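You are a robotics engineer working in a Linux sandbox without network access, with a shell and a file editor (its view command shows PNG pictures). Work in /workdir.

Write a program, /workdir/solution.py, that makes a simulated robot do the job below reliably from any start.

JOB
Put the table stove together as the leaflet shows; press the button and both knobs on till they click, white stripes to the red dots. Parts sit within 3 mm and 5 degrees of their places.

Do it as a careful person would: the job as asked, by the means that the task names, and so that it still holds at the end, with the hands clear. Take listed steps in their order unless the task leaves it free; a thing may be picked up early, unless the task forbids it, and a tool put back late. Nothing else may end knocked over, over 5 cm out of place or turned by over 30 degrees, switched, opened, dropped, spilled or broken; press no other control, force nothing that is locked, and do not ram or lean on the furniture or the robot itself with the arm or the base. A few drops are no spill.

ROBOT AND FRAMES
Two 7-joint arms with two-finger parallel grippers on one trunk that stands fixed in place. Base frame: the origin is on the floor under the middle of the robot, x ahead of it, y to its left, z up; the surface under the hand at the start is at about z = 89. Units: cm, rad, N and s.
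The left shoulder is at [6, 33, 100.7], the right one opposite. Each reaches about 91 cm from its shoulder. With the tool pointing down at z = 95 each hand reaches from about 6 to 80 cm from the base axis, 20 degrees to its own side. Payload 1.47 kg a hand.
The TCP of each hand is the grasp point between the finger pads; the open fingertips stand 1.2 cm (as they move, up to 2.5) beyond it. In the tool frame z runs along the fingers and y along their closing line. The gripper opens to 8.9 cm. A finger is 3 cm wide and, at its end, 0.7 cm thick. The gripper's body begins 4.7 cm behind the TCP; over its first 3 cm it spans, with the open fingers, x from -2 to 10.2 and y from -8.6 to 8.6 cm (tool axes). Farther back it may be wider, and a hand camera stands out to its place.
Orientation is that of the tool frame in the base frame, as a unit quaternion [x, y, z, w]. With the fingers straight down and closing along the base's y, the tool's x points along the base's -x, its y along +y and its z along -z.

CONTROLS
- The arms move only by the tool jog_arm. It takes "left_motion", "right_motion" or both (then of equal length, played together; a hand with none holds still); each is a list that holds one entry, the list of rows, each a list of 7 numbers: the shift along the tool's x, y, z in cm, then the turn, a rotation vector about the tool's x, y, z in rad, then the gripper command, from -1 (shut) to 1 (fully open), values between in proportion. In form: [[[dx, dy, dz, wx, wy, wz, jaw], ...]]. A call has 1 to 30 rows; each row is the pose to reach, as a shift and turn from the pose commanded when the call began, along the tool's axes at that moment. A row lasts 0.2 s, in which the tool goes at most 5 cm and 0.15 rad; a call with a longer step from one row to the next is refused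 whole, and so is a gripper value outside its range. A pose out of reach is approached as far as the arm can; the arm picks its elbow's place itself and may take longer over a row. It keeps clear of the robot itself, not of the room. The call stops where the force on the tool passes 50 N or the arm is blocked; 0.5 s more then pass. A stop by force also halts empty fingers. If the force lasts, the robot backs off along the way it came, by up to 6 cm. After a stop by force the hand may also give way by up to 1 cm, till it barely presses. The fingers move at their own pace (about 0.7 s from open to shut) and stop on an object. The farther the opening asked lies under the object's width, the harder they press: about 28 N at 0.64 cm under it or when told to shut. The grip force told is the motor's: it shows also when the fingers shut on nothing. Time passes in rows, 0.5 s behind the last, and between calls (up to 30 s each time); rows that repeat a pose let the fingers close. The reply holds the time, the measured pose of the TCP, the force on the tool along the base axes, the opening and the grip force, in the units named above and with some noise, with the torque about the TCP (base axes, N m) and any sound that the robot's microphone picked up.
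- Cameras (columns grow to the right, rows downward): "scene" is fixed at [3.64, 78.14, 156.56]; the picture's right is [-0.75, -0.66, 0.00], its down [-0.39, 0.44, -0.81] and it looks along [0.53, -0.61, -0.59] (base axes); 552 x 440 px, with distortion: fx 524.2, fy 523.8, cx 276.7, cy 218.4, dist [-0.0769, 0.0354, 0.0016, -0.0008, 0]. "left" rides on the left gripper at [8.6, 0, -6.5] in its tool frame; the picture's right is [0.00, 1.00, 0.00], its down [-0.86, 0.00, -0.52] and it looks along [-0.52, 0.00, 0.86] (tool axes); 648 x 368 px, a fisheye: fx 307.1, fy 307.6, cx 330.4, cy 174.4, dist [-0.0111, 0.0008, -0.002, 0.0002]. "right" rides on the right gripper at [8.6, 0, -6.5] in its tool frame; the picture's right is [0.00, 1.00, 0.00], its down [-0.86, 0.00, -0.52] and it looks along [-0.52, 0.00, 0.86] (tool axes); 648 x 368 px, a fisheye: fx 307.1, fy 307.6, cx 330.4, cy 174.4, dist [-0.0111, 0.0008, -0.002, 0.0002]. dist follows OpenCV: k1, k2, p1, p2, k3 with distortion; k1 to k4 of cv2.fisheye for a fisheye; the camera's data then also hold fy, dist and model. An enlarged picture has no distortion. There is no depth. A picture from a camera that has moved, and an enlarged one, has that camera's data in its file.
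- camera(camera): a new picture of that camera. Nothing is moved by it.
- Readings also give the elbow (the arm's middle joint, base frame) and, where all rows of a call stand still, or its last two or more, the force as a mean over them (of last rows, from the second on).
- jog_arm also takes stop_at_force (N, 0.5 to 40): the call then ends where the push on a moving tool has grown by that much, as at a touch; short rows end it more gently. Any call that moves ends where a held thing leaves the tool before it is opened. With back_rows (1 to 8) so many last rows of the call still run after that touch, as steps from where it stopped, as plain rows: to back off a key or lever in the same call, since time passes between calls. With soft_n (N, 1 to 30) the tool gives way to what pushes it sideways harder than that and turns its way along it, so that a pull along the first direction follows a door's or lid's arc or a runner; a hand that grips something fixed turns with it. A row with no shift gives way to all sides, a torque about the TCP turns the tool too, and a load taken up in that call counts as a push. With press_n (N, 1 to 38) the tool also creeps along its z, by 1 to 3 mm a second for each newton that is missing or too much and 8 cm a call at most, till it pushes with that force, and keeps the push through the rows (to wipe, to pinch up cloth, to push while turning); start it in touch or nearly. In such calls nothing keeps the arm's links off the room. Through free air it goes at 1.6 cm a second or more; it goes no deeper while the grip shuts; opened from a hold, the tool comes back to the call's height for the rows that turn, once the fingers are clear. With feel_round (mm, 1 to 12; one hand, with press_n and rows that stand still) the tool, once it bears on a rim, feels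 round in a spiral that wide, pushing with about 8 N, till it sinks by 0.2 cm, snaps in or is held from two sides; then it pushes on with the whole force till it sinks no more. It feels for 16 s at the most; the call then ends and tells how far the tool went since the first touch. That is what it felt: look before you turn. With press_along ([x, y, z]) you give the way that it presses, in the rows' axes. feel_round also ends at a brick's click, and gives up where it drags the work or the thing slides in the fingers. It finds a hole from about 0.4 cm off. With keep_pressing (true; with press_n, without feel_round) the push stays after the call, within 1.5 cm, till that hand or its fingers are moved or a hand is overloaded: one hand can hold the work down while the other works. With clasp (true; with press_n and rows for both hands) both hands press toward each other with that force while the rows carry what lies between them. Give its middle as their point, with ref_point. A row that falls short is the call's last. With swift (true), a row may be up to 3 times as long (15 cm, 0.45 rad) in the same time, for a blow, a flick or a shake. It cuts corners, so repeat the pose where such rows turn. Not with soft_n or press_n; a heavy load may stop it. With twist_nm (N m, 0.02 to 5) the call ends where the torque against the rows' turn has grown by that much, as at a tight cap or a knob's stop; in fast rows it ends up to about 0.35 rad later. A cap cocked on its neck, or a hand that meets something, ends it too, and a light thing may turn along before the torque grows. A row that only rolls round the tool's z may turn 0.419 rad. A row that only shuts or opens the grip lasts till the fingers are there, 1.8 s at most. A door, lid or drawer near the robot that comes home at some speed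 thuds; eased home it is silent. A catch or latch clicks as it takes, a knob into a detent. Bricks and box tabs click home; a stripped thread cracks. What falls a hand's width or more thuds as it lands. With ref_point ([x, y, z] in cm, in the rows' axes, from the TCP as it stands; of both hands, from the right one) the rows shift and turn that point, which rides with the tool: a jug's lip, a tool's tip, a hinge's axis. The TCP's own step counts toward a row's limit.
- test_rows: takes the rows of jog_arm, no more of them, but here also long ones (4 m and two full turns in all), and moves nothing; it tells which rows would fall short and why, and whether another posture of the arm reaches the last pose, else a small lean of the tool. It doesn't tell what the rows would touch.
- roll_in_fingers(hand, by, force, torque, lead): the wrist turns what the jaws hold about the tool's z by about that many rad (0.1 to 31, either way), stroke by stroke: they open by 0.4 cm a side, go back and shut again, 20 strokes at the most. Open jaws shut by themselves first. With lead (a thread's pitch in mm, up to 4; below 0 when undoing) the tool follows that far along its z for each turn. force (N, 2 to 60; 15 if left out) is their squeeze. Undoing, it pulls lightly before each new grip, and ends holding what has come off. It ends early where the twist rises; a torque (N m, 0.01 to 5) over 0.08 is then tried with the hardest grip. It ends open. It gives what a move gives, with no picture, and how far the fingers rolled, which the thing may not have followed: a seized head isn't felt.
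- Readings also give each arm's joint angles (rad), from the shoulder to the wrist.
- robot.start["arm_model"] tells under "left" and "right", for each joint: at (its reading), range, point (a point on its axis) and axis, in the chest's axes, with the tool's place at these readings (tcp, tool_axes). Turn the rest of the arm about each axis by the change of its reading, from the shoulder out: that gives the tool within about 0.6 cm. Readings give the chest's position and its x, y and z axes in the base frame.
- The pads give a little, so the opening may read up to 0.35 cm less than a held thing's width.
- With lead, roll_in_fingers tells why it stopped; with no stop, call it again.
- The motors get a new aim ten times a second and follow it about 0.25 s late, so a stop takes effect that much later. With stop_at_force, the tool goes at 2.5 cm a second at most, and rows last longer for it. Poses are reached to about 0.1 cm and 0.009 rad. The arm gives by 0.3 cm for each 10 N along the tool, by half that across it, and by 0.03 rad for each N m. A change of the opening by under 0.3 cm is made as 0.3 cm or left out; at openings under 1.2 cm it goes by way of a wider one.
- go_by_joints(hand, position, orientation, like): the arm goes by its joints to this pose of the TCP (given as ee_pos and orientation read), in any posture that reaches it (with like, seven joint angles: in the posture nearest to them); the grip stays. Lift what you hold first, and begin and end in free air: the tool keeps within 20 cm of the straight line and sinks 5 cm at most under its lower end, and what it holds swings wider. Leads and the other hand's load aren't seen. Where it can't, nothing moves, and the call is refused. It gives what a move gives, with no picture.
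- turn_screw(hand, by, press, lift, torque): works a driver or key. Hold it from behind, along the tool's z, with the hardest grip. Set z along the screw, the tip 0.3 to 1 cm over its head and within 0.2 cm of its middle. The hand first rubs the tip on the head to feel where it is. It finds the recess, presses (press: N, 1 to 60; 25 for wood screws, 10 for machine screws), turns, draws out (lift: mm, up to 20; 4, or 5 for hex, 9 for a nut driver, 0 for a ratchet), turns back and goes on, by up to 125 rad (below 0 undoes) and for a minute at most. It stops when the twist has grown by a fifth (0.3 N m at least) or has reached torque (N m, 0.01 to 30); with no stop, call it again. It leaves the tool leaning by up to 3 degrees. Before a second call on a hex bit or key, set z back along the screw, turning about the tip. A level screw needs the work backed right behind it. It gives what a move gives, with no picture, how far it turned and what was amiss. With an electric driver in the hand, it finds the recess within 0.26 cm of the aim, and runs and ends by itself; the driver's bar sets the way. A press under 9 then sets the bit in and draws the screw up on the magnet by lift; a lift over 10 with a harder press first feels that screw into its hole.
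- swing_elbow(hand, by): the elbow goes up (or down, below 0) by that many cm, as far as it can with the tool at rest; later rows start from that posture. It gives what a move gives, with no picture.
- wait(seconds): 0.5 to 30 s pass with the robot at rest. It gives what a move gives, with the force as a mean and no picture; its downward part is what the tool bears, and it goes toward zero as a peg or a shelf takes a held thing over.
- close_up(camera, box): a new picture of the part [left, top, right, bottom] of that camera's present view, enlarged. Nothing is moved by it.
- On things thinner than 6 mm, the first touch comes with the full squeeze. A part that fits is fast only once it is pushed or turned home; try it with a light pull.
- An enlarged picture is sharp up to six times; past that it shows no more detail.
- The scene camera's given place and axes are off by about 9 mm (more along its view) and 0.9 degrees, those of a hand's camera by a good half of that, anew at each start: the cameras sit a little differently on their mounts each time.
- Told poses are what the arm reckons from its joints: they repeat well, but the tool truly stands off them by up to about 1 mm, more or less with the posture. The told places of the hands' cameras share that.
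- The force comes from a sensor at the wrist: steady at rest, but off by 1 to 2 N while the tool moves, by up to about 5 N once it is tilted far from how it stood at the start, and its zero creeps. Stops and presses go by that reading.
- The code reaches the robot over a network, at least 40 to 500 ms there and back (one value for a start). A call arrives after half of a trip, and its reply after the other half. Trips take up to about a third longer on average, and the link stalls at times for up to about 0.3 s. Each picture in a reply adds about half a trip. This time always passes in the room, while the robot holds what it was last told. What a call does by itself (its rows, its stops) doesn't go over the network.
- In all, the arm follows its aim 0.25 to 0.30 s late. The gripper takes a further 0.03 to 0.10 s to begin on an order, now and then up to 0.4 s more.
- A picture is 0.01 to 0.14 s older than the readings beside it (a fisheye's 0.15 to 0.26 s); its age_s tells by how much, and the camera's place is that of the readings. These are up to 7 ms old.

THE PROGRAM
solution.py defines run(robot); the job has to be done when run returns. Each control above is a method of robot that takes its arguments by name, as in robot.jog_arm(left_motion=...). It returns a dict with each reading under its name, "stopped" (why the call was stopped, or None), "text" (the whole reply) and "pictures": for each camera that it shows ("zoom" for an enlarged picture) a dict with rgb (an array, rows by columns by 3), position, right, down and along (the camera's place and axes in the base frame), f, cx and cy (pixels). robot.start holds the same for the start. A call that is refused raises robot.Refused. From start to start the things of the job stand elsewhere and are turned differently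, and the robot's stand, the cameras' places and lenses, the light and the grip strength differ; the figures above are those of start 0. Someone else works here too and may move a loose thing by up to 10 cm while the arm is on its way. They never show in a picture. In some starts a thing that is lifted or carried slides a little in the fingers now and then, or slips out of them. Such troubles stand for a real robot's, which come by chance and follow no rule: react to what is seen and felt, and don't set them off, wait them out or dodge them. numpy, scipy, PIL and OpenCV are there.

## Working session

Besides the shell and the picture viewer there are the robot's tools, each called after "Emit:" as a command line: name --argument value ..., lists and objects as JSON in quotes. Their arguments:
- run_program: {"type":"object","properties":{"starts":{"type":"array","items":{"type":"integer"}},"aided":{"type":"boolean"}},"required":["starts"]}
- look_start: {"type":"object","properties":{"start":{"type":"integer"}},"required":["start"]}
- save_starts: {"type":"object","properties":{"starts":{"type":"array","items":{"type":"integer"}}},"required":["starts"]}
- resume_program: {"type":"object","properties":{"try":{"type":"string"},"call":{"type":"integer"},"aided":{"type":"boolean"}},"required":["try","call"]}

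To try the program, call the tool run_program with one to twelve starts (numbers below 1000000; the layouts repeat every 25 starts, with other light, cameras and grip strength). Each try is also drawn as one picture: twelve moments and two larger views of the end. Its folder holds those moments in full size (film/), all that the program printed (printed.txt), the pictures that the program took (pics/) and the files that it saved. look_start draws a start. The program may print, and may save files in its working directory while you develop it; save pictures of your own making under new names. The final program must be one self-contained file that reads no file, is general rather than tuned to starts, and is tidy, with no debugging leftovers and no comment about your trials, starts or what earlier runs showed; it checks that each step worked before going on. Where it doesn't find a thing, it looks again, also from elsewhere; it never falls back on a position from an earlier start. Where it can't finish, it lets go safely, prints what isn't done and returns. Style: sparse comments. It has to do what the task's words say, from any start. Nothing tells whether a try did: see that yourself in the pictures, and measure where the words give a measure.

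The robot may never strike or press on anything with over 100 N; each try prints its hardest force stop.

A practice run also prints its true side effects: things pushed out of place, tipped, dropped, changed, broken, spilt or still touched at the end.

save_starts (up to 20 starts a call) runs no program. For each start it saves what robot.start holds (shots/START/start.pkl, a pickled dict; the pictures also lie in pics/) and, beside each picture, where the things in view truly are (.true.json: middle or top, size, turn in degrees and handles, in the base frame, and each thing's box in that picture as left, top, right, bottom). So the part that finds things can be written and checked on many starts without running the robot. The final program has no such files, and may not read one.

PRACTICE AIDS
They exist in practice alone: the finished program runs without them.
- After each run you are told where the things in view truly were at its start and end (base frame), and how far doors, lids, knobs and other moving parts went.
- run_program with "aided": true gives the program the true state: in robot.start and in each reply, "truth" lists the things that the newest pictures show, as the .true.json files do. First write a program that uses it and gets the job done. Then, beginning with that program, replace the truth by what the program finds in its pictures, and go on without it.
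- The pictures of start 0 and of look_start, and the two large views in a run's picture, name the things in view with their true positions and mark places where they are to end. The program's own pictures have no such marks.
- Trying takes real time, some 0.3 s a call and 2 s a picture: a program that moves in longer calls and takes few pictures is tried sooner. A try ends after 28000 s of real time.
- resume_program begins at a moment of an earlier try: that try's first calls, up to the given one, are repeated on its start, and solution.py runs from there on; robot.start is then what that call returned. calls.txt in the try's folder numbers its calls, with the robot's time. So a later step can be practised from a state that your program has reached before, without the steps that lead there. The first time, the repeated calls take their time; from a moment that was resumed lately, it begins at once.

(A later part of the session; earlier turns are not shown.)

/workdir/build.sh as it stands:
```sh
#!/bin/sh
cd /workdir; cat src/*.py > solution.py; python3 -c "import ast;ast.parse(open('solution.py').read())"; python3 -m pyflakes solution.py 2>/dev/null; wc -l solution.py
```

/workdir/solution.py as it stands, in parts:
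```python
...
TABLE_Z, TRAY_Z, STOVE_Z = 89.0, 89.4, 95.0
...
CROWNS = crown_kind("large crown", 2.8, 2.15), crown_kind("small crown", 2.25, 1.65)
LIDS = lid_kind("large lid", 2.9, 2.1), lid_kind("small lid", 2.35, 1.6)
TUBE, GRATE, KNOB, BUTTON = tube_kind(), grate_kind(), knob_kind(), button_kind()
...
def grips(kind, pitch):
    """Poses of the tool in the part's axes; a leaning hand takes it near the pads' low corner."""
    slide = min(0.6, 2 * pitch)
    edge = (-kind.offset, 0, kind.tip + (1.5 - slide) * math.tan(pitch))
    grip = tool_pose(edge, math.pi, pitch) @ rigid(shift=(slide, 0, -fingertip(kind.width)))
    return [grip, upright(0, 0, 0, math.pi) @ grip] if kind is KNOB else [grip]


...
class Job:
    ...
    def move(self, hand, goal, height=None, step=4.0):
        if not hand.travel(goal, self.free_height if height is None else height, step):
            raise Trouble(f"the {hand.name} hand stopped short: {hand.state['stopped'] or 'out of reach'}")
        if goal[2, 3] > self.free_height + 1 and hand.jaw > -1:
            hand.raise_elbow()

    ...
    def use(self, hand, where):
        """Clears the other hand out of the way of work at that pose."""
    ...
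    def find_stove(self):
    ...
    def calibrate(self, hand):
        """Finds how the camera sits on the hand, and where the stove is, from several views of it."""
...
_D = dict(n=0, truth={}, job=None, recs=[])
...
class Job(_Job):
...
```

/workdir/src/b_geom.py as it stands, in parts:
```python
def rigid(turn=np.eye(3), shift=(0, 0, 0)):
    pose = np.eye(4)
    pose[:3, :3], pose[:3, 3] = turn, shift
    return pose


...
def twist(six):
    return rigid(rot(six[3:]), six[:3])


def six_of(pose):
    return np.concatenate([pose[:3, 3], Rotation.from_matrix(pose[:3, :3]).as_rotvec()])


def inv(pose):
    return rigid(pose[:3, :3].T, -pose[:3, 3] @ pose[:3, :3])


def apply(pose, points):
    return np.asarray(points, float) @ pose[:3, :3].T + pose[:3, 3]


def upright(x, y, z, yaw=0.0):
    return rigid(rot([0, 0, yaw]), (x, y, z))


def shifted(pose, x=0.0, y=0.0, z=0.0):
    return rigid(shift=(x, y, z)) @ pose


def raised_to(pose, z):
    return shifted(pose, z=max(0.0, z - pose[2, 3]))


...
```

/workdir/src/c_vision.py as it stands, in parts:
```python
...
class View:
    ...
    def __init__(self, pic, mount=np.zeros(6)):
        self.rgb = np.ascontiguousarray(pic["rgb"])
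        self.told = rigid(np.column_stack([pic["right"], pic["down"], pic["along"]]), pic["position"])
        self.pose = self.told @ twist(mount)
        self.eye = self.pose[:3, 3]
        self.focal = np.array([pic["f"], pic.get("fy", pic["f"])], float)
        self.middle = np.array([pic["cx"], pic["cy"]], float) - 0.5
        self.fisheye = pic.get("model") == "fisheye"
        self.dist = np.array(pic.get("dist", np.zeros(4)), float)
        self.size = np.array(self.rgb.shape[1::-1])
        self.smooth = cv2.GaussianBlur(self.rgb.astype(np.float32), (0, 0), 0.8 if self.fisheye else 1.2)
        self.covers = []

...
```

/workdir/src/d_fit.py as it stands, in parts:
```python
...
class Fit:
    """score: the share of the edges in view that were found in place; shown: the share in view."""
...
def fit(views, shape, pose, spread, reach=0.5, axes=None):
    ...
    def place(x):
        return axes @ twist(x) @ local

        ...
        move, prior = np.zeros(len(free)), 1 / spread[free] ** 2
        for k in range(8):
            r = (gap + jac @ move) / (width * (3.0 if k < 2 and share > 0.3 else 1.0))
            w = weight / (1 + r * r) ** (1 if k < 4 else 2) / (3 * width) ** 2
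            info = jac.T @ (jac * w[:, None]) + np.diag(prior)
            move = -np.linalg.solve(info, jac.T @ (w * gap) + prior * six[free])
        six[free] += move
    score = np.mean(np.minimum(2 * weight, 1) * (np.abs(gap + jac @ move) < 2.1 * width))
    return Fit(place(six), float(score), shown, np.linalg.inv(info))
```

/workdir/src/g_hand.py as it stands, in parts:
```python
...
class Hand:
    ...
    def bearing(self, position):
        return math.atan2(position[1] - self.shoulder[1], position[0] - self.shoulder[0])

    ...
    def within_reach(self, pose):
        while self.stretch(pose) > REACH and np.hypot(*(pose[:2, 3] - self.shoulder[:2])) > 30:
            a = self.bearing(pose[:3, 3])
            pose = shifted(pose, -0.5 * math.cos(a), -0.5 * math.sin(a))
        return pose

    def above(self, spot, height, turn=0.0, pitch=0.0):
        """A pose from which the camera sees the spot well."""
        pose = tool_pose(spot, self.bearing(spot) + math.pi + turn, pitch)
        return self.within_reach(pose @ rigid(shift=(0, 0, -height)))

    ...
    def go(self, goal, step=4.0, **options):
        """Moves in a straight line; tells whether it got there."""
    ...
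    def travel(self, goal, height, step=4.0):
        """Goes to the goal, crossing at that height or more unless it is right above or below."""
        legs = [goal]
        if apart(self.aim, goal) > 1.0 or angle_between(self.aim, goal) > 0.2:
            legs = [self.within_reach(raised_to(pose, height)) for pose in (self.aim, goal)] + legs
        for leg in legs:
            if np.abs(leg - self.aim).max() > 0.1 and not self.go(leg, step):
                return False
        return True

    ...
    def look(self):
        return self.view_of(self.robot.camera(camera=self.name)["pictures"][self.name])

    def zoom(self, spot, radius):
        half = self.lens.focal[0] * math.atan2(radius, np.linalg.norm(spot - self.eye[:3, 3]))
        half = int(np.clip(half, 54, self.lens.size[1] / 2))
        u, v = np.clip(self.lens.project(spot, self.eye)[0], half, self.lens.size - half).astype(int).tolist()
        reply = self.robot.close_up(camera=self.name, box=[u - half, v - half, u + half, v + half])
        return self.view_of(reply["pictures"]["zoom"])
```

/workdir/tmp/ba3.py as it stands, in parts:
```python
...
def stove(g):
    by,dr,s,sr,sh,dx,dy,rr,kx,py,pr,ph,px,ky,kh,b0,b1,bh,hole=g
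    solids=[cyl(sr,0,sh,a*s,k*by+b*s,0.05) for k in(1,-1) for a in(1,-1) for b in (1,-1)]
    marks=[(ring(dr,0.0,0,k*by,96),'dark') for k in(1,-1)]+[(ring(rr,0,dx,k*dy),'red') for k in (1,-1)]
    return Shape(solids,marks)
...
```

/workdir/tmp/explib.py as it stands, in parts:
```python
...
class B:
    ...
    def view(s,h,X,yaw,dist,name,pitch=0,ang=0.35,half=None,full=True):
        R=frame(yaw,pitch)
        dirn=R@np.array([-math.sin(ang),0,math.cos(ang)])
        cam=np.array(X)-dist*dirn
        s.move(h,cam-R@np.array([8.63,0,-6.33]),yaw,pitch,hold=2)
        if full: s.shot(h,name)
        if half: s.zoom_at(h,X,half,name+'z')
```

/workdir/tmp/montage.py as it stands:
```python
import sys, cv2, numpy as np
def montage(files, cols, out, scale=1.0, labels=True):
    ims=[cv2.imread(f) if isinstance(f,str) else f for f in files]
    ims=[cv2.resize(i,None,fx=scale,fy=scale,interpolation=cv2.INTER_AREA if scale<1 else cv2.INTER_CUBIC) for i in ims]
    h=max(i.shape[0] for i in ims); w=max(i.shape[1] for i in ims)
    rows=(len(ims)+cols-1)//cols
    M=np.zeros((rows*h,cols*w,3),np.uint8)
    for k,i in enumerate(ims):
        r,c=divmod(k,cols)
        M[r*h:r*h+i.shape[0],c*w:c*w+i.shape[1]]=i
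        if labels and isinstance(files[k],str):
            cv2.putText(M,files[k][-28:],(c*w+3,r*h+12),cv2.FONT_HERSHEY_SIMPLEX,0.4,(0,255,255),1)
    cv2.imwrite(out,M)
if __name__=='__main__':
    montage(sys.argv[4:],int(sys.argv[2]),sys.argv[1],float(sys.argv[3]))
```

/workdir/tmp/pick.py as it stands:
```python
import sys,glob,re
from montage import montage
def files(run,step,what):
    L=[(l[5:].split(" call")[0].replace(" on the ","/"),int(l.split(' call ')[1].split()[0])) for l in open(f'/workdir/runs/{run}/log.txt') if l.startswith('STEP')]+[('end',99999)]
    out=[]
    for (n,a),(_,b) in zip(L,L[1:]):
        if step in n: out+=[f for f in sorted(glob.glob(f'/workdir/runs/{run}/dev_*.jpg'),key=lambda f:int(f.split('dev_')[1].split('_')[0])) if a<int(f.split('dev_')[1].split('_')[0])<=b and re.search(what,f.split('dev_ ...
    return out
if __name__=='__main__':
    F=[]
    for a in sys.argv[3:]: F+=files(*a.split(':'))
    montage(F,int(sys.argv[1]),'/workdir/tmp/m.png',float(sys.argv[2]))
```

View /workdir/tmp/m.png

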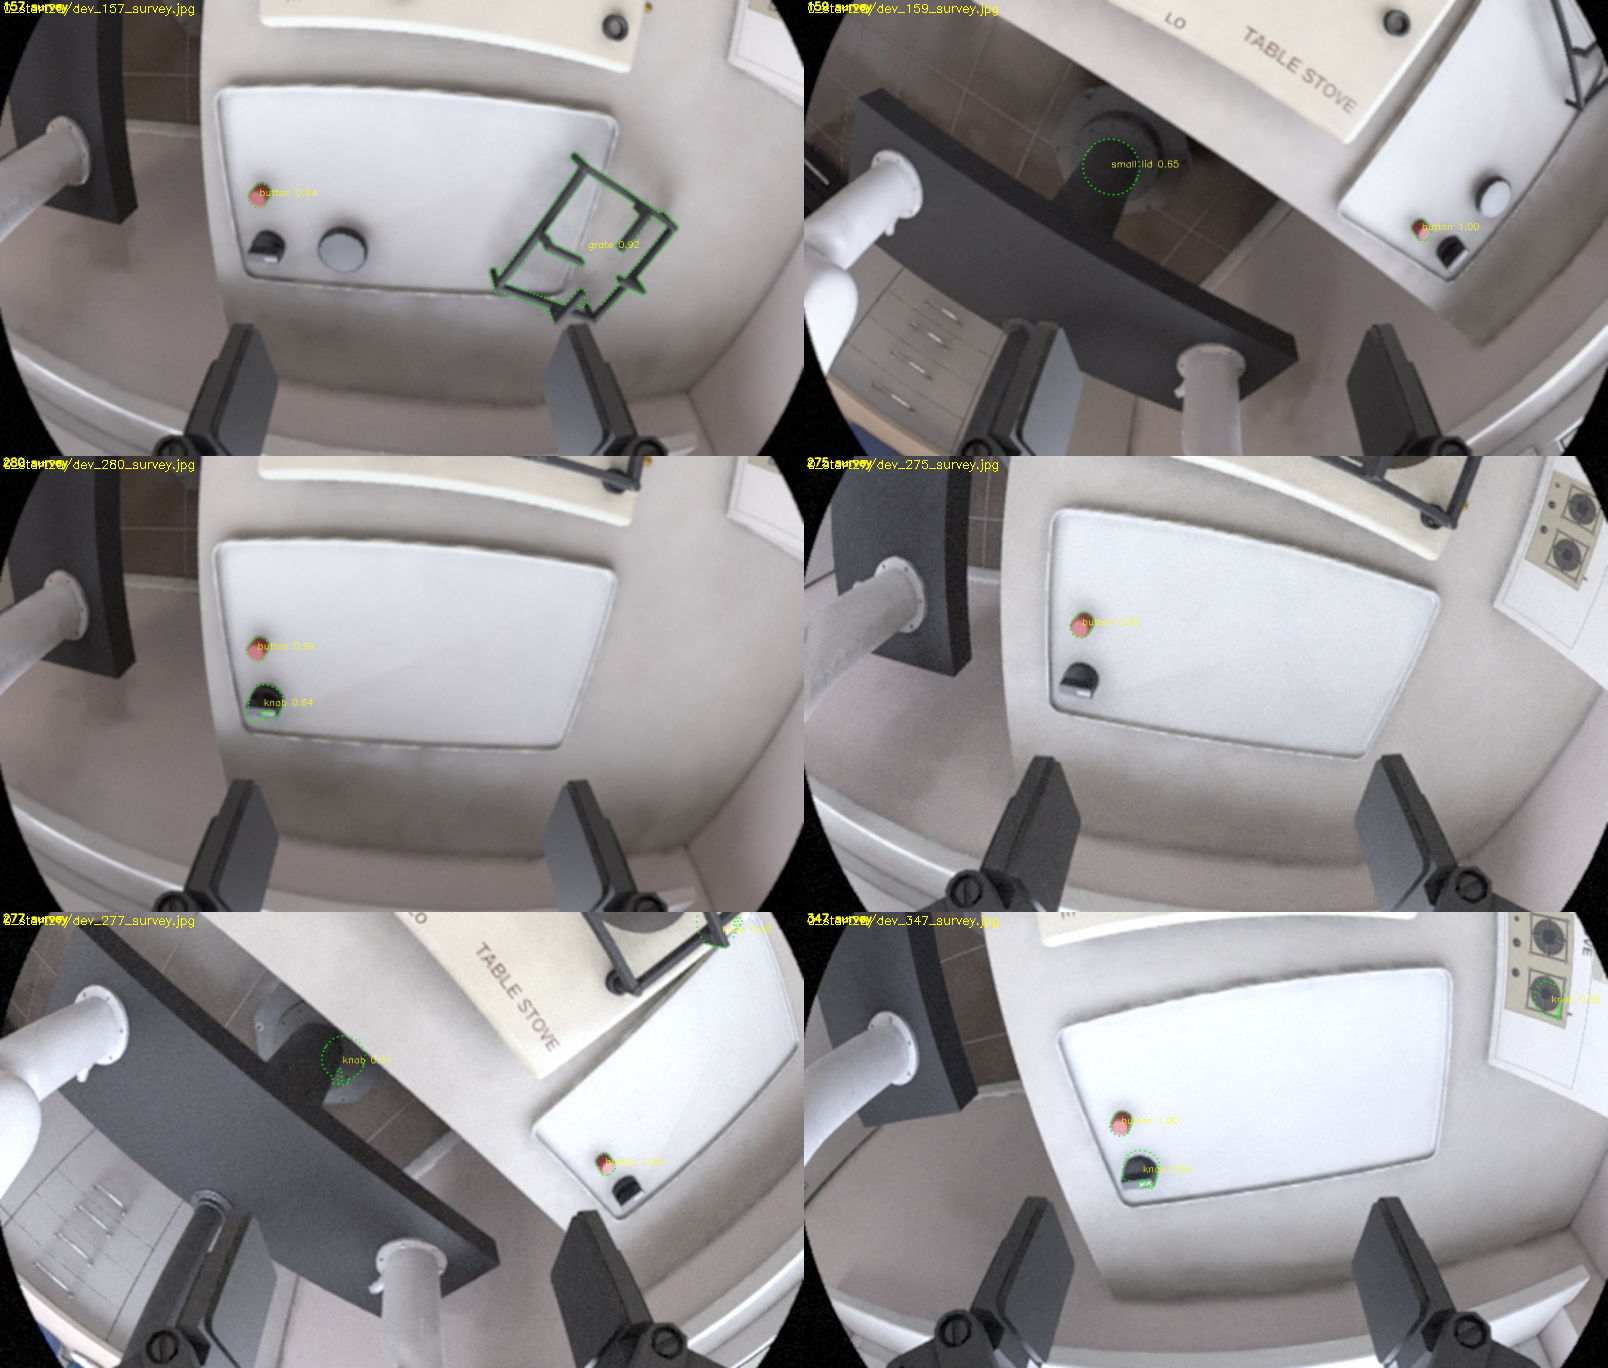

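```bash
cd /workdir/tmp && ls ../runs/010_start28/pics | sed -n 8,20p; df -h /workdir | tail -1; awk '/STEP grate on the right/,/STEP knob on the left/' ../runs/010_start28/log.txt | cut -c1-200 | head -40; python3 - <<'E'
from pick import *
F=files('010_start28','grate/right','held|stove|examined')[:8]
montage(F,4,'/workdir/tmp/m.png',0.6)
E
awk '/STEP knob on the right/,/STEP button/' ../runs/010_start10/log.txt | cut -c1-200 | tail -8
```

```text
004_zoom.png
008_zoom.json
008_zoom.png
013_zoom.json
013_zoom.png
018_zoom.json
018_zoom.png
022_zoom.json
022_zoom.png
028_zoom.json
028_zoom.png
032_zoom.json
032_zoom.png
/dev/vda        252G  2.6G   79G   4% /
STEP grate on the right call 251 t 473.5
 survey grate:0.92(70.3,-40.3,89.4) button:0.89(48.7,-42.1,89.3) knob:0.56(91.9,-31.6,89.3)
 examine 0.97 [ 70.3  -40.35  89.42]
 examine 1.0 [ 70.29 -40.34  89.38]
 examined 1.0 [ 70.29  -40.343  89.38   -0.      0.001   0.092] TRUE d=[-0.091 -0.058  0.02 ] yaw 5.0 tilt 0
 gripped right w 0.6 F 28.0 turn 0.22 lean 0.00 gap 9.69
 held 1.01 1.01 [-0.056  0.025 -0.053 -0.001  0.028 -0.003] w 0.6 TRUE d=[-0.074 -0.04   0.052] yaw 5.0 tilt 2
 held 0.99 0.99 [ 0.021 -0.003 -0.075  0.001  0.057  0.   ] w 0.6 TRUE d=[-0.012 -0.004  0.039] yaw 0.0 tilt 3
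 stove 0.99 0.35 [ 0.103  0.091 -0.058  0.001  0.     0.004]
 held 0.99 0.99 [-0.001 -0.003 -0.018  0.     0.004  0.   ] w 0.6 TRUE d=[ 0.005 -0.01   0.067] yaw 0.0 tilt 3
 stove 0.99 0.35 [ 0.002 -0.007  0.002  0.001  0.     0.   ]
 held 0.97 0.97 [ 0.004 -0.003 -0.03   0.     0.005  0.001] w 0.6 TRUE d=[ 0.036 -0.029  0.115] yaw 0.0 tilt 4
 stove 0.99 0.36 [-0.     0.001  0.001  0.     0.     0.   ]
 held 0.64 0.64 [ 0.006 -0.045 -0.061  0.002  0.012  0.007] w 0.6 TRUE d=[ 0.129 -0.07   0.212] yaw 0.0 tilt 4
 stove 0.99 0.36 [ 0.001  0.008 -0.     0.     0.    -0.   ]
 held 0.42 0.42 [ 0.118 -0.222 -0.017 -0.003  0.011  0.027] w 0.6 TRUE d=[ 0.249 -0.144  0.179] yaw -1.0 tilt 1
 stove 0.99 0.38 [-0.008 -0.006  0.001  0.001  0.    -0.   ]
grate on the right: the part does not keep still in the fingers
TROUBLE at call 280 [ 58.48 -16.83 103.12] w 0.6
       stove grate [63.0, 3.3, 97.6] 90.0 0
       stove grate [63.4, -17.0, 99.5] -92.0 1
       stove grate [63.0, 3.3, 97.6] 90.0 0
       stove grate [63.4, -17.0, 99.5] -92.0 1
     287 jog_arm ['heard: thud']
 survey grate:0.96(70.2,-42.0,89.3) button:0.94(48.7,-42.1,89.2) knob:0.55(92.0,-31.6,89.3)
 examine 0.9 [ 70.2  -42.08  89.39]
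 examine 0.99 [ 70.19 -42.05  89.37]
 examined 0.98 [ 70.192 -42.058  89.37   -0.      0.      0.125] TRUE d=[-0.092 -0.043  0.03 ] yaw 7.0 tilt 0
 gripped right w 0.6 F 27.8 turn 0.28 lean 0.00 gap 11.54
 held 0.94 0.94 [-0.001  0.024 -0.058 -0.003  0.029 -0.001] w 0.6 TRUE d=[-0.05  -0.055  0.03 ] yaw 7.0 tilt 2
 held 1.0 1.0 [ 0.02   0.005 -0.079 -0.001  0.061  0.   ] w 0.6 TRUE d=[-0.055  0.001  0.02 ] yaw 0.0 tilt 3
 stove 0.99 0.35 [ 0.005  0.004 -0.013  0.     0.     0.   ]
 held 0.97 0.97 [-0.008  0.007  0.001 -0.     0.006  0.   ] w 0.6 TRUE d=[-0.022 -0.049  0.104] yaw 0.0 tilt 0
 stove 0.99 0.36 [ 0.008  0.003  0.013  0.001  0.    -0.   ]
 lowered [0.066 0.025 0.023] F [-1.2 -1.1  0.4] w 0.6
 check 0.89 [ 0.043 -0.001  0.015 -0.001 -0.001  0.003] TRUE d=[ 0.019 -0.046  0.045] yaw 0.0 tilt 0
STEP knob on the left call 317 t 585.4
 pressed [0.029 0.025 0.542] F [-4.7 -2.6 14. ] w 1.19
     315 jog_arm ['heard: snap', 'stops so far: 1, the hardest at 50 N', 'stopped in row 4 (right hand): the force on the tool passed its limit at 50 N (the readings are from after the stop); the comm
 pressed [ 0.009  0.052 -0.048] F [0.9 0.9 0.4] w 1.19
     316 jog_arm ['stops so far: 1, the hardest at 50 N']
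     317 jog_arm ['stops so far: 1, the hardest at 50 N']
     318 jog_arm ['stops so far: 1, the hardest at 50 N']
 check 0.92 [ 0.01   0.012  0.039 -0.     0.003 -0.001] TRUE d=[ 0.04   0.025 -0.023] yaw -3.0 tilt 0
STEP button on the left call 319 t 601.8
```

View /workdir/tmp/m.png

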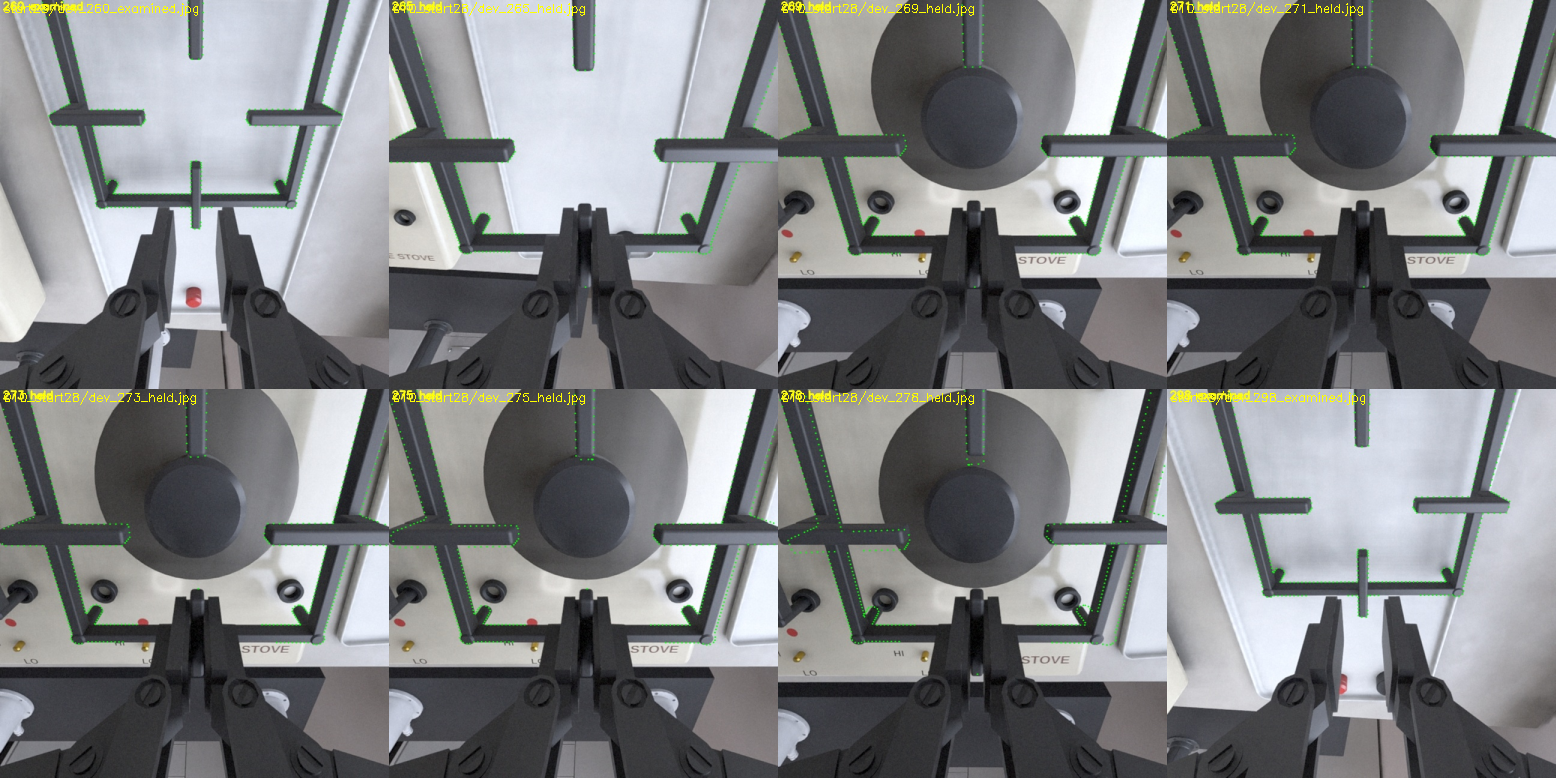

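```bash
cd /workdir && ls runs/010_start28 | grep -v "^dev_"; ls runs/010_start28/pics | grep -c true; cat runs/010_start28/pics/032_zoom.json | head -c 900; echo; ls runs/010_start28/pics | sed -n 20,32p; cat tmp/dev.py | head -40
```

```text
calls.txt
film
film.png
log.txt
pics
printed.txt
solution.py
0
{"position": [59.03, -1.19, 112.46], "right": [-0.9475, -0.3197, -0.0017], "down": [-0.3138, 0.929, 0.196], "along": [-0.0611, 0.1862, -0.9806], "f": 395.8, "cx": 324.8, "cy": 303.3, "age_s": 0.254}
032_zoom.png
037_zoom.json
037_zoom.png
040_zoom.json
040_zoom.png
044_zoom.json
044_zoom.png
047_left.json
047_left.png
050_zoom.json
050_zoom.png
055_zoom.json
055_zoom.png
import sys,pickle,glob,os
sys.path.insert(0,'/workdir/tmp')
import numpy as np, cv2
np.set_printoptions(precision=3,suppress=True,linewidth=170)
def load(*letters):
    ns={}
    files=[f for f in sorted(glob.glob('/workdir/src/*.py')) if not letters or os.path.basename(f)[0] in letters]
    for f in files: exec(compile(open(f).read(),f,'exec'),ns)
    return ns
def draw(ns,view,items,scale=1,gamma=0.7,crop=None):
    im=((view.rgb[:,:,::-1]/255.0)**gamma*255).astype(np.uint8)
    im=cv2.resize(im,None,fx=scale,fy=scale,interpolation=cv2.INTER_CUBIC)
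    alluv=[]
    for it in items:
        shape,pose=it[:2]; covers=it[2] if len(it)>2 else ()
        p,n,t=ns['outline'](view,shape,pose,covers)
        if not len(p): continue
        uv=(view.project(ns['apply'](pose,p))+0.5)*scale-0.5; alluv.append(uv)
        for u in uv: cv2.circle(im,(int(u[0]*16),int(u[1]*16)),12,(0,255,0),-1,cv2.LINE_AA,4)
    if crop and alluv:
        uv=np.vstack(alluv); c=(uv.min(0)+uv.max(0))/2; h=(uv.max(0)-uv.min(0)).max()*0.65
        M=np.array([[crop/2/h,0,crop/2-c[0]*crop/2/h],[0,crop/2/h,crop/2-c[1]*crop/2/h]])
        im=cv2.warpAffine(im,M,(crop,crop),flags=cv2.INTER_CUBIC)
    return im
```

```bash
cd /workdir && python3 - <<'E'
import re
def sub(f,a,b,n=1):
    s=open(f).read(); assert s.count(a)>=1,(f,a); open(f,'w').write(s.replace(a,b) if n==0 else s.replace(a,b,n))
sub('src/c_vision.py','self.told = rigid(np.column_stack([pic["right"], pic["down"], pic["along"]]), pic["position"])',
 'self.told = trued(rigid(np.column_stack([pic["right"], pic["down"], pic["along"]]), pic["position"]))')
sub('src/b_geom.py','def inv(pose):','def trued(pose):\n    return twist(six_of(pose))\n\n\ndef inv(pose):')
sub('src/d_fit.py','return Fit(place(six), float','return Fit(trued(place(six)), float')
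sub('src/g_hand.py','if np.abs(leg - self.aim).max() > 0.1 and not self.go(leg, step):','if np.abs(10 * six_of(inv(self.aim) @ leg) / [10, 10, 10, 1, 1, 1]).max() > 0.1 and not self.go(leg, step):')
sub('src/g_hand.py','np.abs(10 * six_of(inv(self.aim) @ leg) / [10, 10, 10, 1, 1, 1]).max() > 0.1','np.any(np.abs(six_of(inv(self.aim) @ leg)) > [0.1] * 3 + [0.01] * 3)')
E
cat > tmp/collect.py <<'E'

def _pack(view, **more):
    d = {k: v for k, v in view.__dict__.items() if k not in ('smooth', 'rgb')}
    d['png'] = cv2.imencode('.png', view.rgb)[1]
    return dict(view=d, truth=_D.get('last'), **more)
def _collect(self):
    import random
    recs = []
    self.find_stove()
    for side in (-1, 1):
        self.calibrate(self.hands[side])
    for side in (1, -1):
        hand = self.hands[side]; things = {}
        for i, (x, y, turn) in enumerate([(-5, 27.5, -1.5), (-21, 20, 0.0), (-4, 40, 1.5), (-10, 33, 0)]):
            spot = self.stove @ upright(x, side * y, TRAY_Z - STOVE_Z)
            self.use(hand, spot)
            self.move(hand, hand.above(spot[:3, 3], 23, side * turn))
            v = hand.look()
            recs.append(_pack(v, what='survey', side=side, i=i, stove=self.stove, spot=spot))
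            for t in _D['last']:
                if side * (t['centre'][1] - self.stove[1, 3]) > 20 and 'tray' not in t['name']: things[t['name']] = t
        for name, t in things.items():
            kind = {'tube': TUBE, 'grate': GRATE, 'knob': KNOB, 'button': BUTTON, 'crown': CROWNS[side < 0], 'lid': LIDS[side < 0]}.get(name.split()[-1])
            if kind is None or kind is GRATE: continue
            pose = upright(*t['centre'][:2], t['centre'][2] - kind.shape.middle[2])
            for turn in (random.uniform(-2, -0.5), random.uniform(0.5, 2)):
                pick = pose @ upright(0, 0, 0, hand.bearing(pose[:3, 3]) + turn) @ grips(kind, 0)[0]
                back = pick[:2, 0] * -4.5
                self.move(hand, hand.within_reach(raised_to(shifted(pick, *back, 6 + kind.radius), self.free_height)))
                v = hand.zoom(apply(pose, kind.shape.middle), kind.radius + 2.0)
                recs.append(_pack(v, what='examine', kind=kind.name, side=side, stove=self.stove, pose=pose))
            recs.append(_pack(hand.look(), what='above', kind=kind.name, side=side, stove=self.stove, pose=pose))
    _pickle.dump(recs, open('recs.pkl', 'wb'))
Job.run = _collect
E
./build.sh; cat tmp/collect.py >> solution.py
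```

```text
1182 solution.py
```

Emit:
run_program --starts '[30,31,32,35,51,52,53,61]' --aided true

```text
start 30: the program ran to its end; ended at 193 s after 93 calls; force stops 0; side effects: none; picture: runs/011_start30/film.png
truly, at the start (base frame, cm): table stove middle [59.6, 4.3, 92.6], turned -86.0 degrees; brass mixing tube middle [46.6, 41.7, 90.5], turned -90.0 degrees; large burner crown middle [54.1, 41.1, 90.9], turned -90.0 degrees; large burner lid middle [55.4, 32.7, 90.1], turned -178.0 degrees; stove grate middle [76.3, 36.1, 91.8], turned -106.0 degrees; brass mixing tube middle [47.0, -22.5, 90.5], turned -161.0 degrees; small burner crown middle [55.1, -25.8, 90.9], turned -85.0 degrees; small burner lid middle [56.0, -35.3, 90.1], turned -85.0 degrees; stove grate middle [70.4, -30.9, 91.8], turned 30.0 degrees; stove knob middle [46.7, 30.7, 90.6], turned -90.0 degrees; stove knob middle [48.6, -36.8, 90.6], turned -85.0 degrees; igniter button middle [48.0, -31.0, 90.1], turned -85.0 degrees; grey stove parts tray middle [60.1, 36.3, 89.5], turned -90.0 degrees
truly, at the end (base frame, cm): table stove middle [59.6, 4.3, 92.6], turned -86.0 degrees; brass mixing tube middle [46.6, 41.7, 90.5], turned -90.0 degrees; large burner crown middle [54.1, 41.1, 90.9], turned -90.0 degrees; large burner lid middle [55.4, 32.7, 90.1], turned -178.0 degrees; stove grate middle [76.3, 36.1, 91.8], turned -106.0 degrees; brass mixing tube middle [47.0, -22.5, 90.5], turned -161.0 degrees; small burner crown middle [55.1, -25.8, 90.9], turned -85.0 degrees; small burner lid middle [56.0, -35.3, 90.1], turned -85.0 degrees; stove grate middle [70.4, -30.9, 91.8], turned 30.0 degrees; stove knob middle [46.7, 30.7, 90.6], turned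 -90.0 degrees; stove knob middle [48.6, -36.8, 90.6], turned -85.0 degrees; igniter button middle [48.0, -31.0, 90.1], turned -85.0 degrees; white stove parts tray middle [61.5, -30.0, 89.5], turned -85.0 degrees; grey stove parts tray middle [60.1, 36.3, 89.5], turned -90.0 degrees

start 31: the program ran to its end; ended at 195 s after 96 calls; force stops 0; side effects: none; picture: runs/011_start31/film.png
truly, at the start (base frame, cm): table stove middle [57.2, 3.4, 92.6], turned -94.0 degrees; brass mixing tube middle [47.5, 43.4, 90.5], turned -87.0 degrees; large burner crown middle [55.0, 43.1, 90.9], turned -87.0 degrees; large burner lid middle [54.6, 36.0, 90.1], turned -2.0 degrees; stove grate middle [77.5, 38.8, 91.8], turned 55.0 degrees; brass mixing tube middle [47.5, -22.3, 90.5], turned 164.0 degrees; small burner crown middle [55.2, -25.1, 90.9], turned -177.0 degrees; small burner lid middle [57.9, -35.0, 90.1], turned -87.0 degrees; stove grate middle [71.6, -32.0, 91.8], turned -136.0 degrees; stove knob middle [48.0, 32.4, 90.6], turned -87.0 degrees; stove knob middle [50.4, -36.1, 90.6], turned -87.0 degrees; igniter button middle [50.1, -30.3, 90.1], turned -87.0 degrees; grey stove parts tray middle [61.2, 38.6, 89.5], turned -87.0 degrees
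truly, at the end (base frame, cm): table stove middle [57.2, 3.4, 92.6], turned -94.0 degrees; brass mixing tube middle [47.5, 43.4, 90.5], turned -87.0 degrees; large burner crown middle [55.0, 43.1, 90.9], turned -87.0 degrees; large burner lid middle [54.6, 36.0, 90.1], turned -2.0 degrees; stove grate middle [77.5, 38.8, 91.8], turned 55.0 degrees; brass mixing tube middle [47.5, -22.3, 90.5], turned 164.0 degrees; small burner crown middle [55.2, -25.1, 90.9], turned -177.0 degrees; small burner lid middle [57.9, -35.0, 90.1], turned -87.0 degrees; stove grate middle [71.6, -32.0, 91.8], turned -136.0 degrees; stove knob middle [48.0, 32.4, 90.6], turned -87.0 degrees; stove knob middle [50.4, -36.1, 90.6], turned -87.0 degrees; igniter button middle [50.1, -30.3, 90.1], turned -87.0 degrees; white stove parts tray middle [63.6, -29.8, 89.5], turned -87.0 degrees; grey stove parts tray middle [61.2, 38.6, 89.5], turned -87.0 degrees

start 32: the program ran to its end; ended at 197 s after 98 calls; force stops 0; side effects: none; picture: runs/011_start32/film.png
truly, at the start (base frame, cm): table stove middle [65.6, -1.8, 92.6], turned -94.0 degrees; brass mixing tube middle [52.7, 39.0, 90.5], turned -94.0 degrees; large burner crown middle [60.1, 37.8, 90.9], turned -94.0 degrees; large burner lid middle [59.5, 28.2, 90.1], turned -94.0 degrees; stove grate middle [76.9, 35.7, 91.8], turned -26.0 degrees; brass mixing tube middle [51.2, -29.3, 90.5], turned 90.0 degrees; small burner crown middle [60.0, -30.7, 90.9], turned -87.0 degrees; small burner lid middle [60.5, -40.3, 90.1], turned -87.0 degrees; stove grate middle [77.5, -37.8, 91.8], turned -160.0 degrees; stove knob middle [51.9, 28.0, 90.6], turned -94.0 degrees; stove knob middle [53.0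, -41.4, 90.6], turned -87.0 degrees; igniter button middle [52.7, -35.6, 90.1], turned -87.0 degrees
truly, at the end (base frame, cm): table stove middle [65.6, -1.8, 92.6], turned -94.0 degrees; brass mixing tube middle [52.7, 39.0, 90.5], turned -94.0 degrees; large burner crown middle [60.1, 37.8, 90.9], turned -94.0 degrees; large burner lid middle [59.5, 28.2, 90.1], turned -94.0 degrees; stove grate middle [76.9, 35.7, 91.8], turned -26.0 degrees; brass mixing tube middle [51.2, -29.3, 90.5], turned 90.0 degrees; small burner crown middle [60.0, -30.7, 90.9], turned -87.0 degrees; small burner lid middle [60.5, -40.3, 90.1], turned -87.0 degrees; stove grate middle [77.5, -37.8, 91.8], turned -160.0 degrees; stove knob middle [51.9, 28.0, 90.6], turned -94.0 degrees; stove knob middle [53.0, -41.4, 90.6], turned -87.0 degrees; igniter button middle [52.7, -35.6, 90.1], turned -87.0 degrees; white stove parts tray middle [66.2, -35.2, 89.5], turned -87.0 degrees; grey stove parts tray middle [65.8, 32.6, 89.5], turned -94.0 degrees

start 35: the program ran to its end; ended at 183 s after 92 calls; force stops 0; side effects: none; picture: runs/011_start35/film.png
truly, at the start (base frame, cm): table stove middle [67.2, 8.0, 92.6], turned -93.0 degrees; brass mixing tube middle [51.0, 48.3, 90.5], turned -92.0 degrees; large burner crown middle [58.5, 47.2, 90.9], turned -92.0 degrees; large burner lid middle [64.9, 37.0, 90.1], turned 82.0 degrees; stove grate middle [81.4, 43.0, 91.8], turned 53.0 degrees; brass mixing tube middle [48.0, -11.4, 90.1], turned 60.0 degrees; small burner crown middle [62.6, -20.6, 90.9], turned -146.0 degrees; small burner lid middle [59.0, -32.8, 90.1], turned -85.0 degrees; stove grate middle [78.7, -27.9, 91.8], turned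 -45.0 degrees; stove knob middle [50.5, 37.3, 90.6], turned -92.0 degrees; stove knob middle [51.6, -34.2, 90.6], turned -85.0 degrees; igniter button middle [51.1, -28.4, 90.1], turned -85.0 degrees
truly, at the end (base frame, cm): table stove middle [67.2, 8.0, 92.6], turned -93.0 degrees; brass mixing tube middle [51.0, 48.3, 90.5], turned -92.0 degrees; large burner crown middle [58.5, 47.2, 90.9], turned -92.0 degrees; large burner lid middle [64.9, 37.0, 90.1], turned 82.0 degrees; stove grate middle [81.4, 43.0, 91.8], turned 53.0 degrees; brass mixing tube middle [48.0, -11.4, 90.1], turned 60.0 degrees; small burner crown middle [62.6, -20.6, 90.9], turned -146.0 degrees; small burner lid middle [59.0, -32.8, 90.1], turned -85.0 degrees; stove grate middle [78.7, -27.9, 91.8], turned -45.0 degrees; stove knob middle [50.5, 37.3, 90.6], turned -92.0 degrees; stove knob middle [51.6, -34.2, 90.6], turned -85.0 degrees; igniter button middle [51.1, -28.4, 90.1], turned -85.0 degrees; white stove parts tray middle [64.5, -27.5, 89.5], turned -85.0 degrees; grey stove parts tray middle [64.2, 42.2, 89.5], turned -92.0 degrees

start 51: the program ran to its end; ended at 196 s after 95 calls; force stops 0; side effects: none; picture: runs/011_start51/film.png
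truly, at the start (base frame, cm): table stove middle [63.9, 9.1, 92.6], turned -86.0 degrees; brass mixing tube middle [52.1, 49.2, 90.5], turned -95.0 degrees; large burner crown middle [59.5, 47.9, 90.9], turned -95.0 degrees; large burner lid middle [58.8, 38.4, 90.1], turned -95.0 degrees; stove grate middle [75.8, 45.1, 91.8], turned -23.0 degrees; brass mixing tube middle [52.8, -19.2, 90.5], turned 106.0 degrees; small burner crown middle [57.9, -20.9, 90.9], turned -84.0 degrees; small burner lid middle [58.9, -30.4, 90.1], turned -84.0 degrees; stove grate middle [82.0, -26.3, 91.8], turned 74.0 degrees; stove knob middle [51.2, 38.3, 90.6], turned -95.0 degrees; stove knob middle [51.5, -31.9, 90.6], turned -84.0 degrees; igniter button middle [50.9, -26.2, 90.1], turned -84.0 degrees
truly, at the end (base frame, cm): table stove middle [63.9, 9.1, 92.6], turned -86.0 degrees; brass mixing tube middle [52.1, 49.2, 90.5], turned -95.0 degrees; large burner crown middle [59.5, 47.9, 90.9], turned -95.0 degrees; large burner lid middle [58.8, 38.4, 90.1], turned -95.0 degrees; stove grate middle [75.8, 45.1, 91.8], turned -23.0 degrees; brass mixing tube middle [52.8, -19.2, 90.5], turned 106.0 degrees; small burner crown middle [57.9, -20.9, 90.9], turned -84.0 degrees; small burner lid middle [58.9, -30.4, 90.1], turned -84.0 degrees; stove grate middle [82.0, -26.3, 91.8], turned 74.0 degrees; stove knob middle [51.2, 38.3, 90.6], turned -95.0 degrees; stove knob middle [51.5, -31.9, 90.6], turned -84.0 degrees; igniter button middle [50.9, -26.2, 90.1], turned -84.0 degrees; white stove parts tray middle [64.4, -25.0, 89.5], turned -84.0 degrees; grey stove parts tray middle [65.1, 42.7, 89.5], turned -95.0 degrees

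start 52: the program ran to its end; ended at 217 s after 94 calls; force stops 0; side effects: none; picture: runs/011_start52/film.png
truly, at the start (base frame, cm): table stove middle [58.0, 9.5, 92.6], turned -94.0 degrees; brass mixing tube middle [40.8, 49.6, 90.5], turned -92.0 degrees; large burner crown middle [48.3, 48.6, 90.9], turned -92.0 degrees; large burner lid middle [49.4, 40.3, 90.1], turned 70.0 degrees; stove grate middle [68.3, 40.1, 91.8], turned -96.0 degrees; brass mixing tube middle [43.1, -18.9, 90.5], turned -88.0 degrees; small burner crown middle [49.2, -18.7, 90.9], turned -17.0 degrees; small burner lid middle [50.9, -28.9, 90.1], turned -88.0 degrees; stove grate middle [69.5, -24.6, 91.8], turned 136.0 degrees; stove knob middle [40.4, 38.6, 90.6], turned -92.0 degrees; stove knob middle [43.5, -29.9, 90.6], turned -88.0 degrees; igniter button middle [43.3, -24.1, 90.1], turned -88.0 degrees; white stove parts tray middle [56.8, -23.9, 89.5], turned -88.0 degrees
truly, at the end (base frame, cm): table stove middle [58.0, 9.5, 92.6], turned -94.0 degrees; brass mixing tube middle [40.8, 49.6, 90.5], turned -92.0 degrees; large burner crown middle [48.3, 48.6, 90.9], turned -92.0 degrees; large burner lid middle [49.4, 40.3, 90.1], turned 70.0 degrees; stove grate middle [68.3, 40.1, 91.8], turned -96.0 degrees; brass mixing tube middle [43.1, -18.9, 90.5], turned -88.0 degrees; small burner crown middle [49.2, -18.7, 90.9], turned -17.0 degrees; small burner lid middle [50.9, -28.9, 90.1], turned -88.0 degrees; stove grate middle [69.5, -24.6, 91.8], turned 136.0 degrees; stove knob middle [40.4, 38.6, 90.6], turned -92.0 degrees; stove knob middle [43.5, -29.9, 90.6], turned -88.0 degrees; igniter button middle [43.3, -24.1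, 90.1], turned -88.0 degrees; white stove parts tray middle [56.8, -23.9, 89.5], turned -88.0 degrees; grey stove parts tray middle [54.1, 43.6, 89.5], turned -92.0 degrees

start 53: the program ran to its end; ended at 190 s after 96 calls; force stops 0; side effects: none; picture: runs/011_start53/film.png
truly, at the start (base frame, cm): table stove middle [60.7, -6.5, 92.6], turned -90.0 degrees; brass mixing tube middle [46.5, 33.1, 90.5], turned -87.0 degrees; large burner crown middle [54.1, 32.9, 90.9], turned -87.0 degrees; large burner lid middle [55.9, 23.4, 90.1], turned 133.0 degrees; stove grate middle [71.6, 26.4, 91.8], turned 74.0 degrees; brass mixing tube middle [49.9, -34.3, 90.5], turned -70.0 degrees; small burner crown middle [58.5, -37.0, 90.9], turned -85.0 degrees; small burner lid middle [56.7, -46.4, 90.1], turned -85.0 degrees; stove grate middle [70.2, -40.4, 92.0], turned -85.0 degrees; stove knob middle [47.2, 22.2, 90.6], turned -87.0 degrees; stove knob middle [49.3, -47.8, 90.6], turned -85.0 degrees; igniter button middle [48.8, -42.1, 90.1], turned -85.0 degrees
truly, at the end (base frame, cm): table stove middle [60.7, -6.5, 92.6], turned -90.0 degrees; brass mixing tube middle [46.5, 33.1, 90.5], turned -87.0 degrees; large burner crown middle [54.1, 32.9, 90.9], turned -87.0 degrees; large burner lid middle [55.9, 23.4, 90.1], turned 133.0 degrees; stove grate middle [71.6, 26.4, 91.8], turned 74.0 degrees; brass mixing tube middle [49.9, -34.3, 90.5], turned -70.0 degrees; small burner crown middle [58.5, -37.0, 90.9], turned -85.0 degrees; small burner lid middle [56.7, -46.4, 90.1], turned -85.0 degrees; stove grate middle [70.2, -40.4, 92.0], turned -85.0 degrees; stove knob middle [47.2, 22.2, 90.6], turned -87.0 degrees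; stove knob middle [49.3, -47.8, 90.6], turned -85.0 degrees; igniter button middle [48.8, -42.1, 90.1], turned -85.0 degrees; white stove parts tray middle [62.3, -41.1, 89.5], turned -85.0 degrees; grey stove parts tray middle [60.3, 28.4, 89.5], turned -87.0 degrees

start 61: the program ran to its end; ended at 208 s after 96 calls; force stops 0; side effects: none; picture: runs/011_start61/film.png
truly, at the start (base frame, cm): table stove middle [62.3, 9.1, 92.6], turned -97.0 degrees; brass mixing tube middle [45.7, 49.6, 90.5], turned -94.0 degrees; large burner crown middle [53.1, 48.4, 90.9], turned -94.0 degrees; large burner lid middle [53.2, 40.3, 90.1], turned 167.0 degrees; stove grate middle [69.4, 45.9, 91.8], turned 45.0 degrees; brass mixing tube middle [46.6, -18.4, 90.5], turned 26.0 degrees; small burner crown middle [53.3, -21.4, 90.9], turned 81.0 degrees; small burner lid middle [53.0, -28.9, 90.1], turned -91.0 degrees; stove grate middle [73.9, -27.0, 91.8], turned -107.0 degrees; stove knob middle [45.0, 38.6, 90.6], turned -94.0 degrees; stove knob middle [45.5, -29.5, 90.6], turned -91.0 degrees; igniter button middle [45.6, -23.7, 90.1], turned -91.0 degrees; white stove parts tray middle [59.1, -24.3, 89.5], turned -91.0 degrees; grey stove parts tray middle [58.8, 43.2, 89.5], turned -94.0 degrees
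truly, at the end (base frame, cm): table stove middle [62.3, 9.1, 92.6], turned -97.0 degrees; brass mixing tube middle [45.7, 49.6, 90.5], turned -94.0 degrees; large burner crown middle [53.1, 48.4, 90.9], turned -94.0 degrees; large burner lid middle [53.2, 40.3, 90.1], turned 167.0 degrees; stove grate middle [69.4, 45.9, 91.8], turned 45.0 degrees; brass mixing tube middle [46.6, -18.4, 90.5], turned 26.0 degrees; small burner crown middle [53.3, -21.4, 90.9], turned 81.0 degrees; small burner lid middle [53.0, -28.9, 90.1], turned -91.0 degrees; stove grate middle [73.9, -27.0, 91.8], turned -107.0 degrees; stove knob middle [45.0, 38.6, 90.6], turned -94.0 degrees; stove knob middle [45.5, -29.5, 90.6], turned -91.0 degrees; igniter button middle [45.6, -23.7, 90.1], turned -91.0 degrees; white stove parts tray middle [59.1, -24.3, 89.5], turned -91.0 degrees; grey stove parts tray middle [58.8, 43.2, 89.5], turned -94.0 degrees
```

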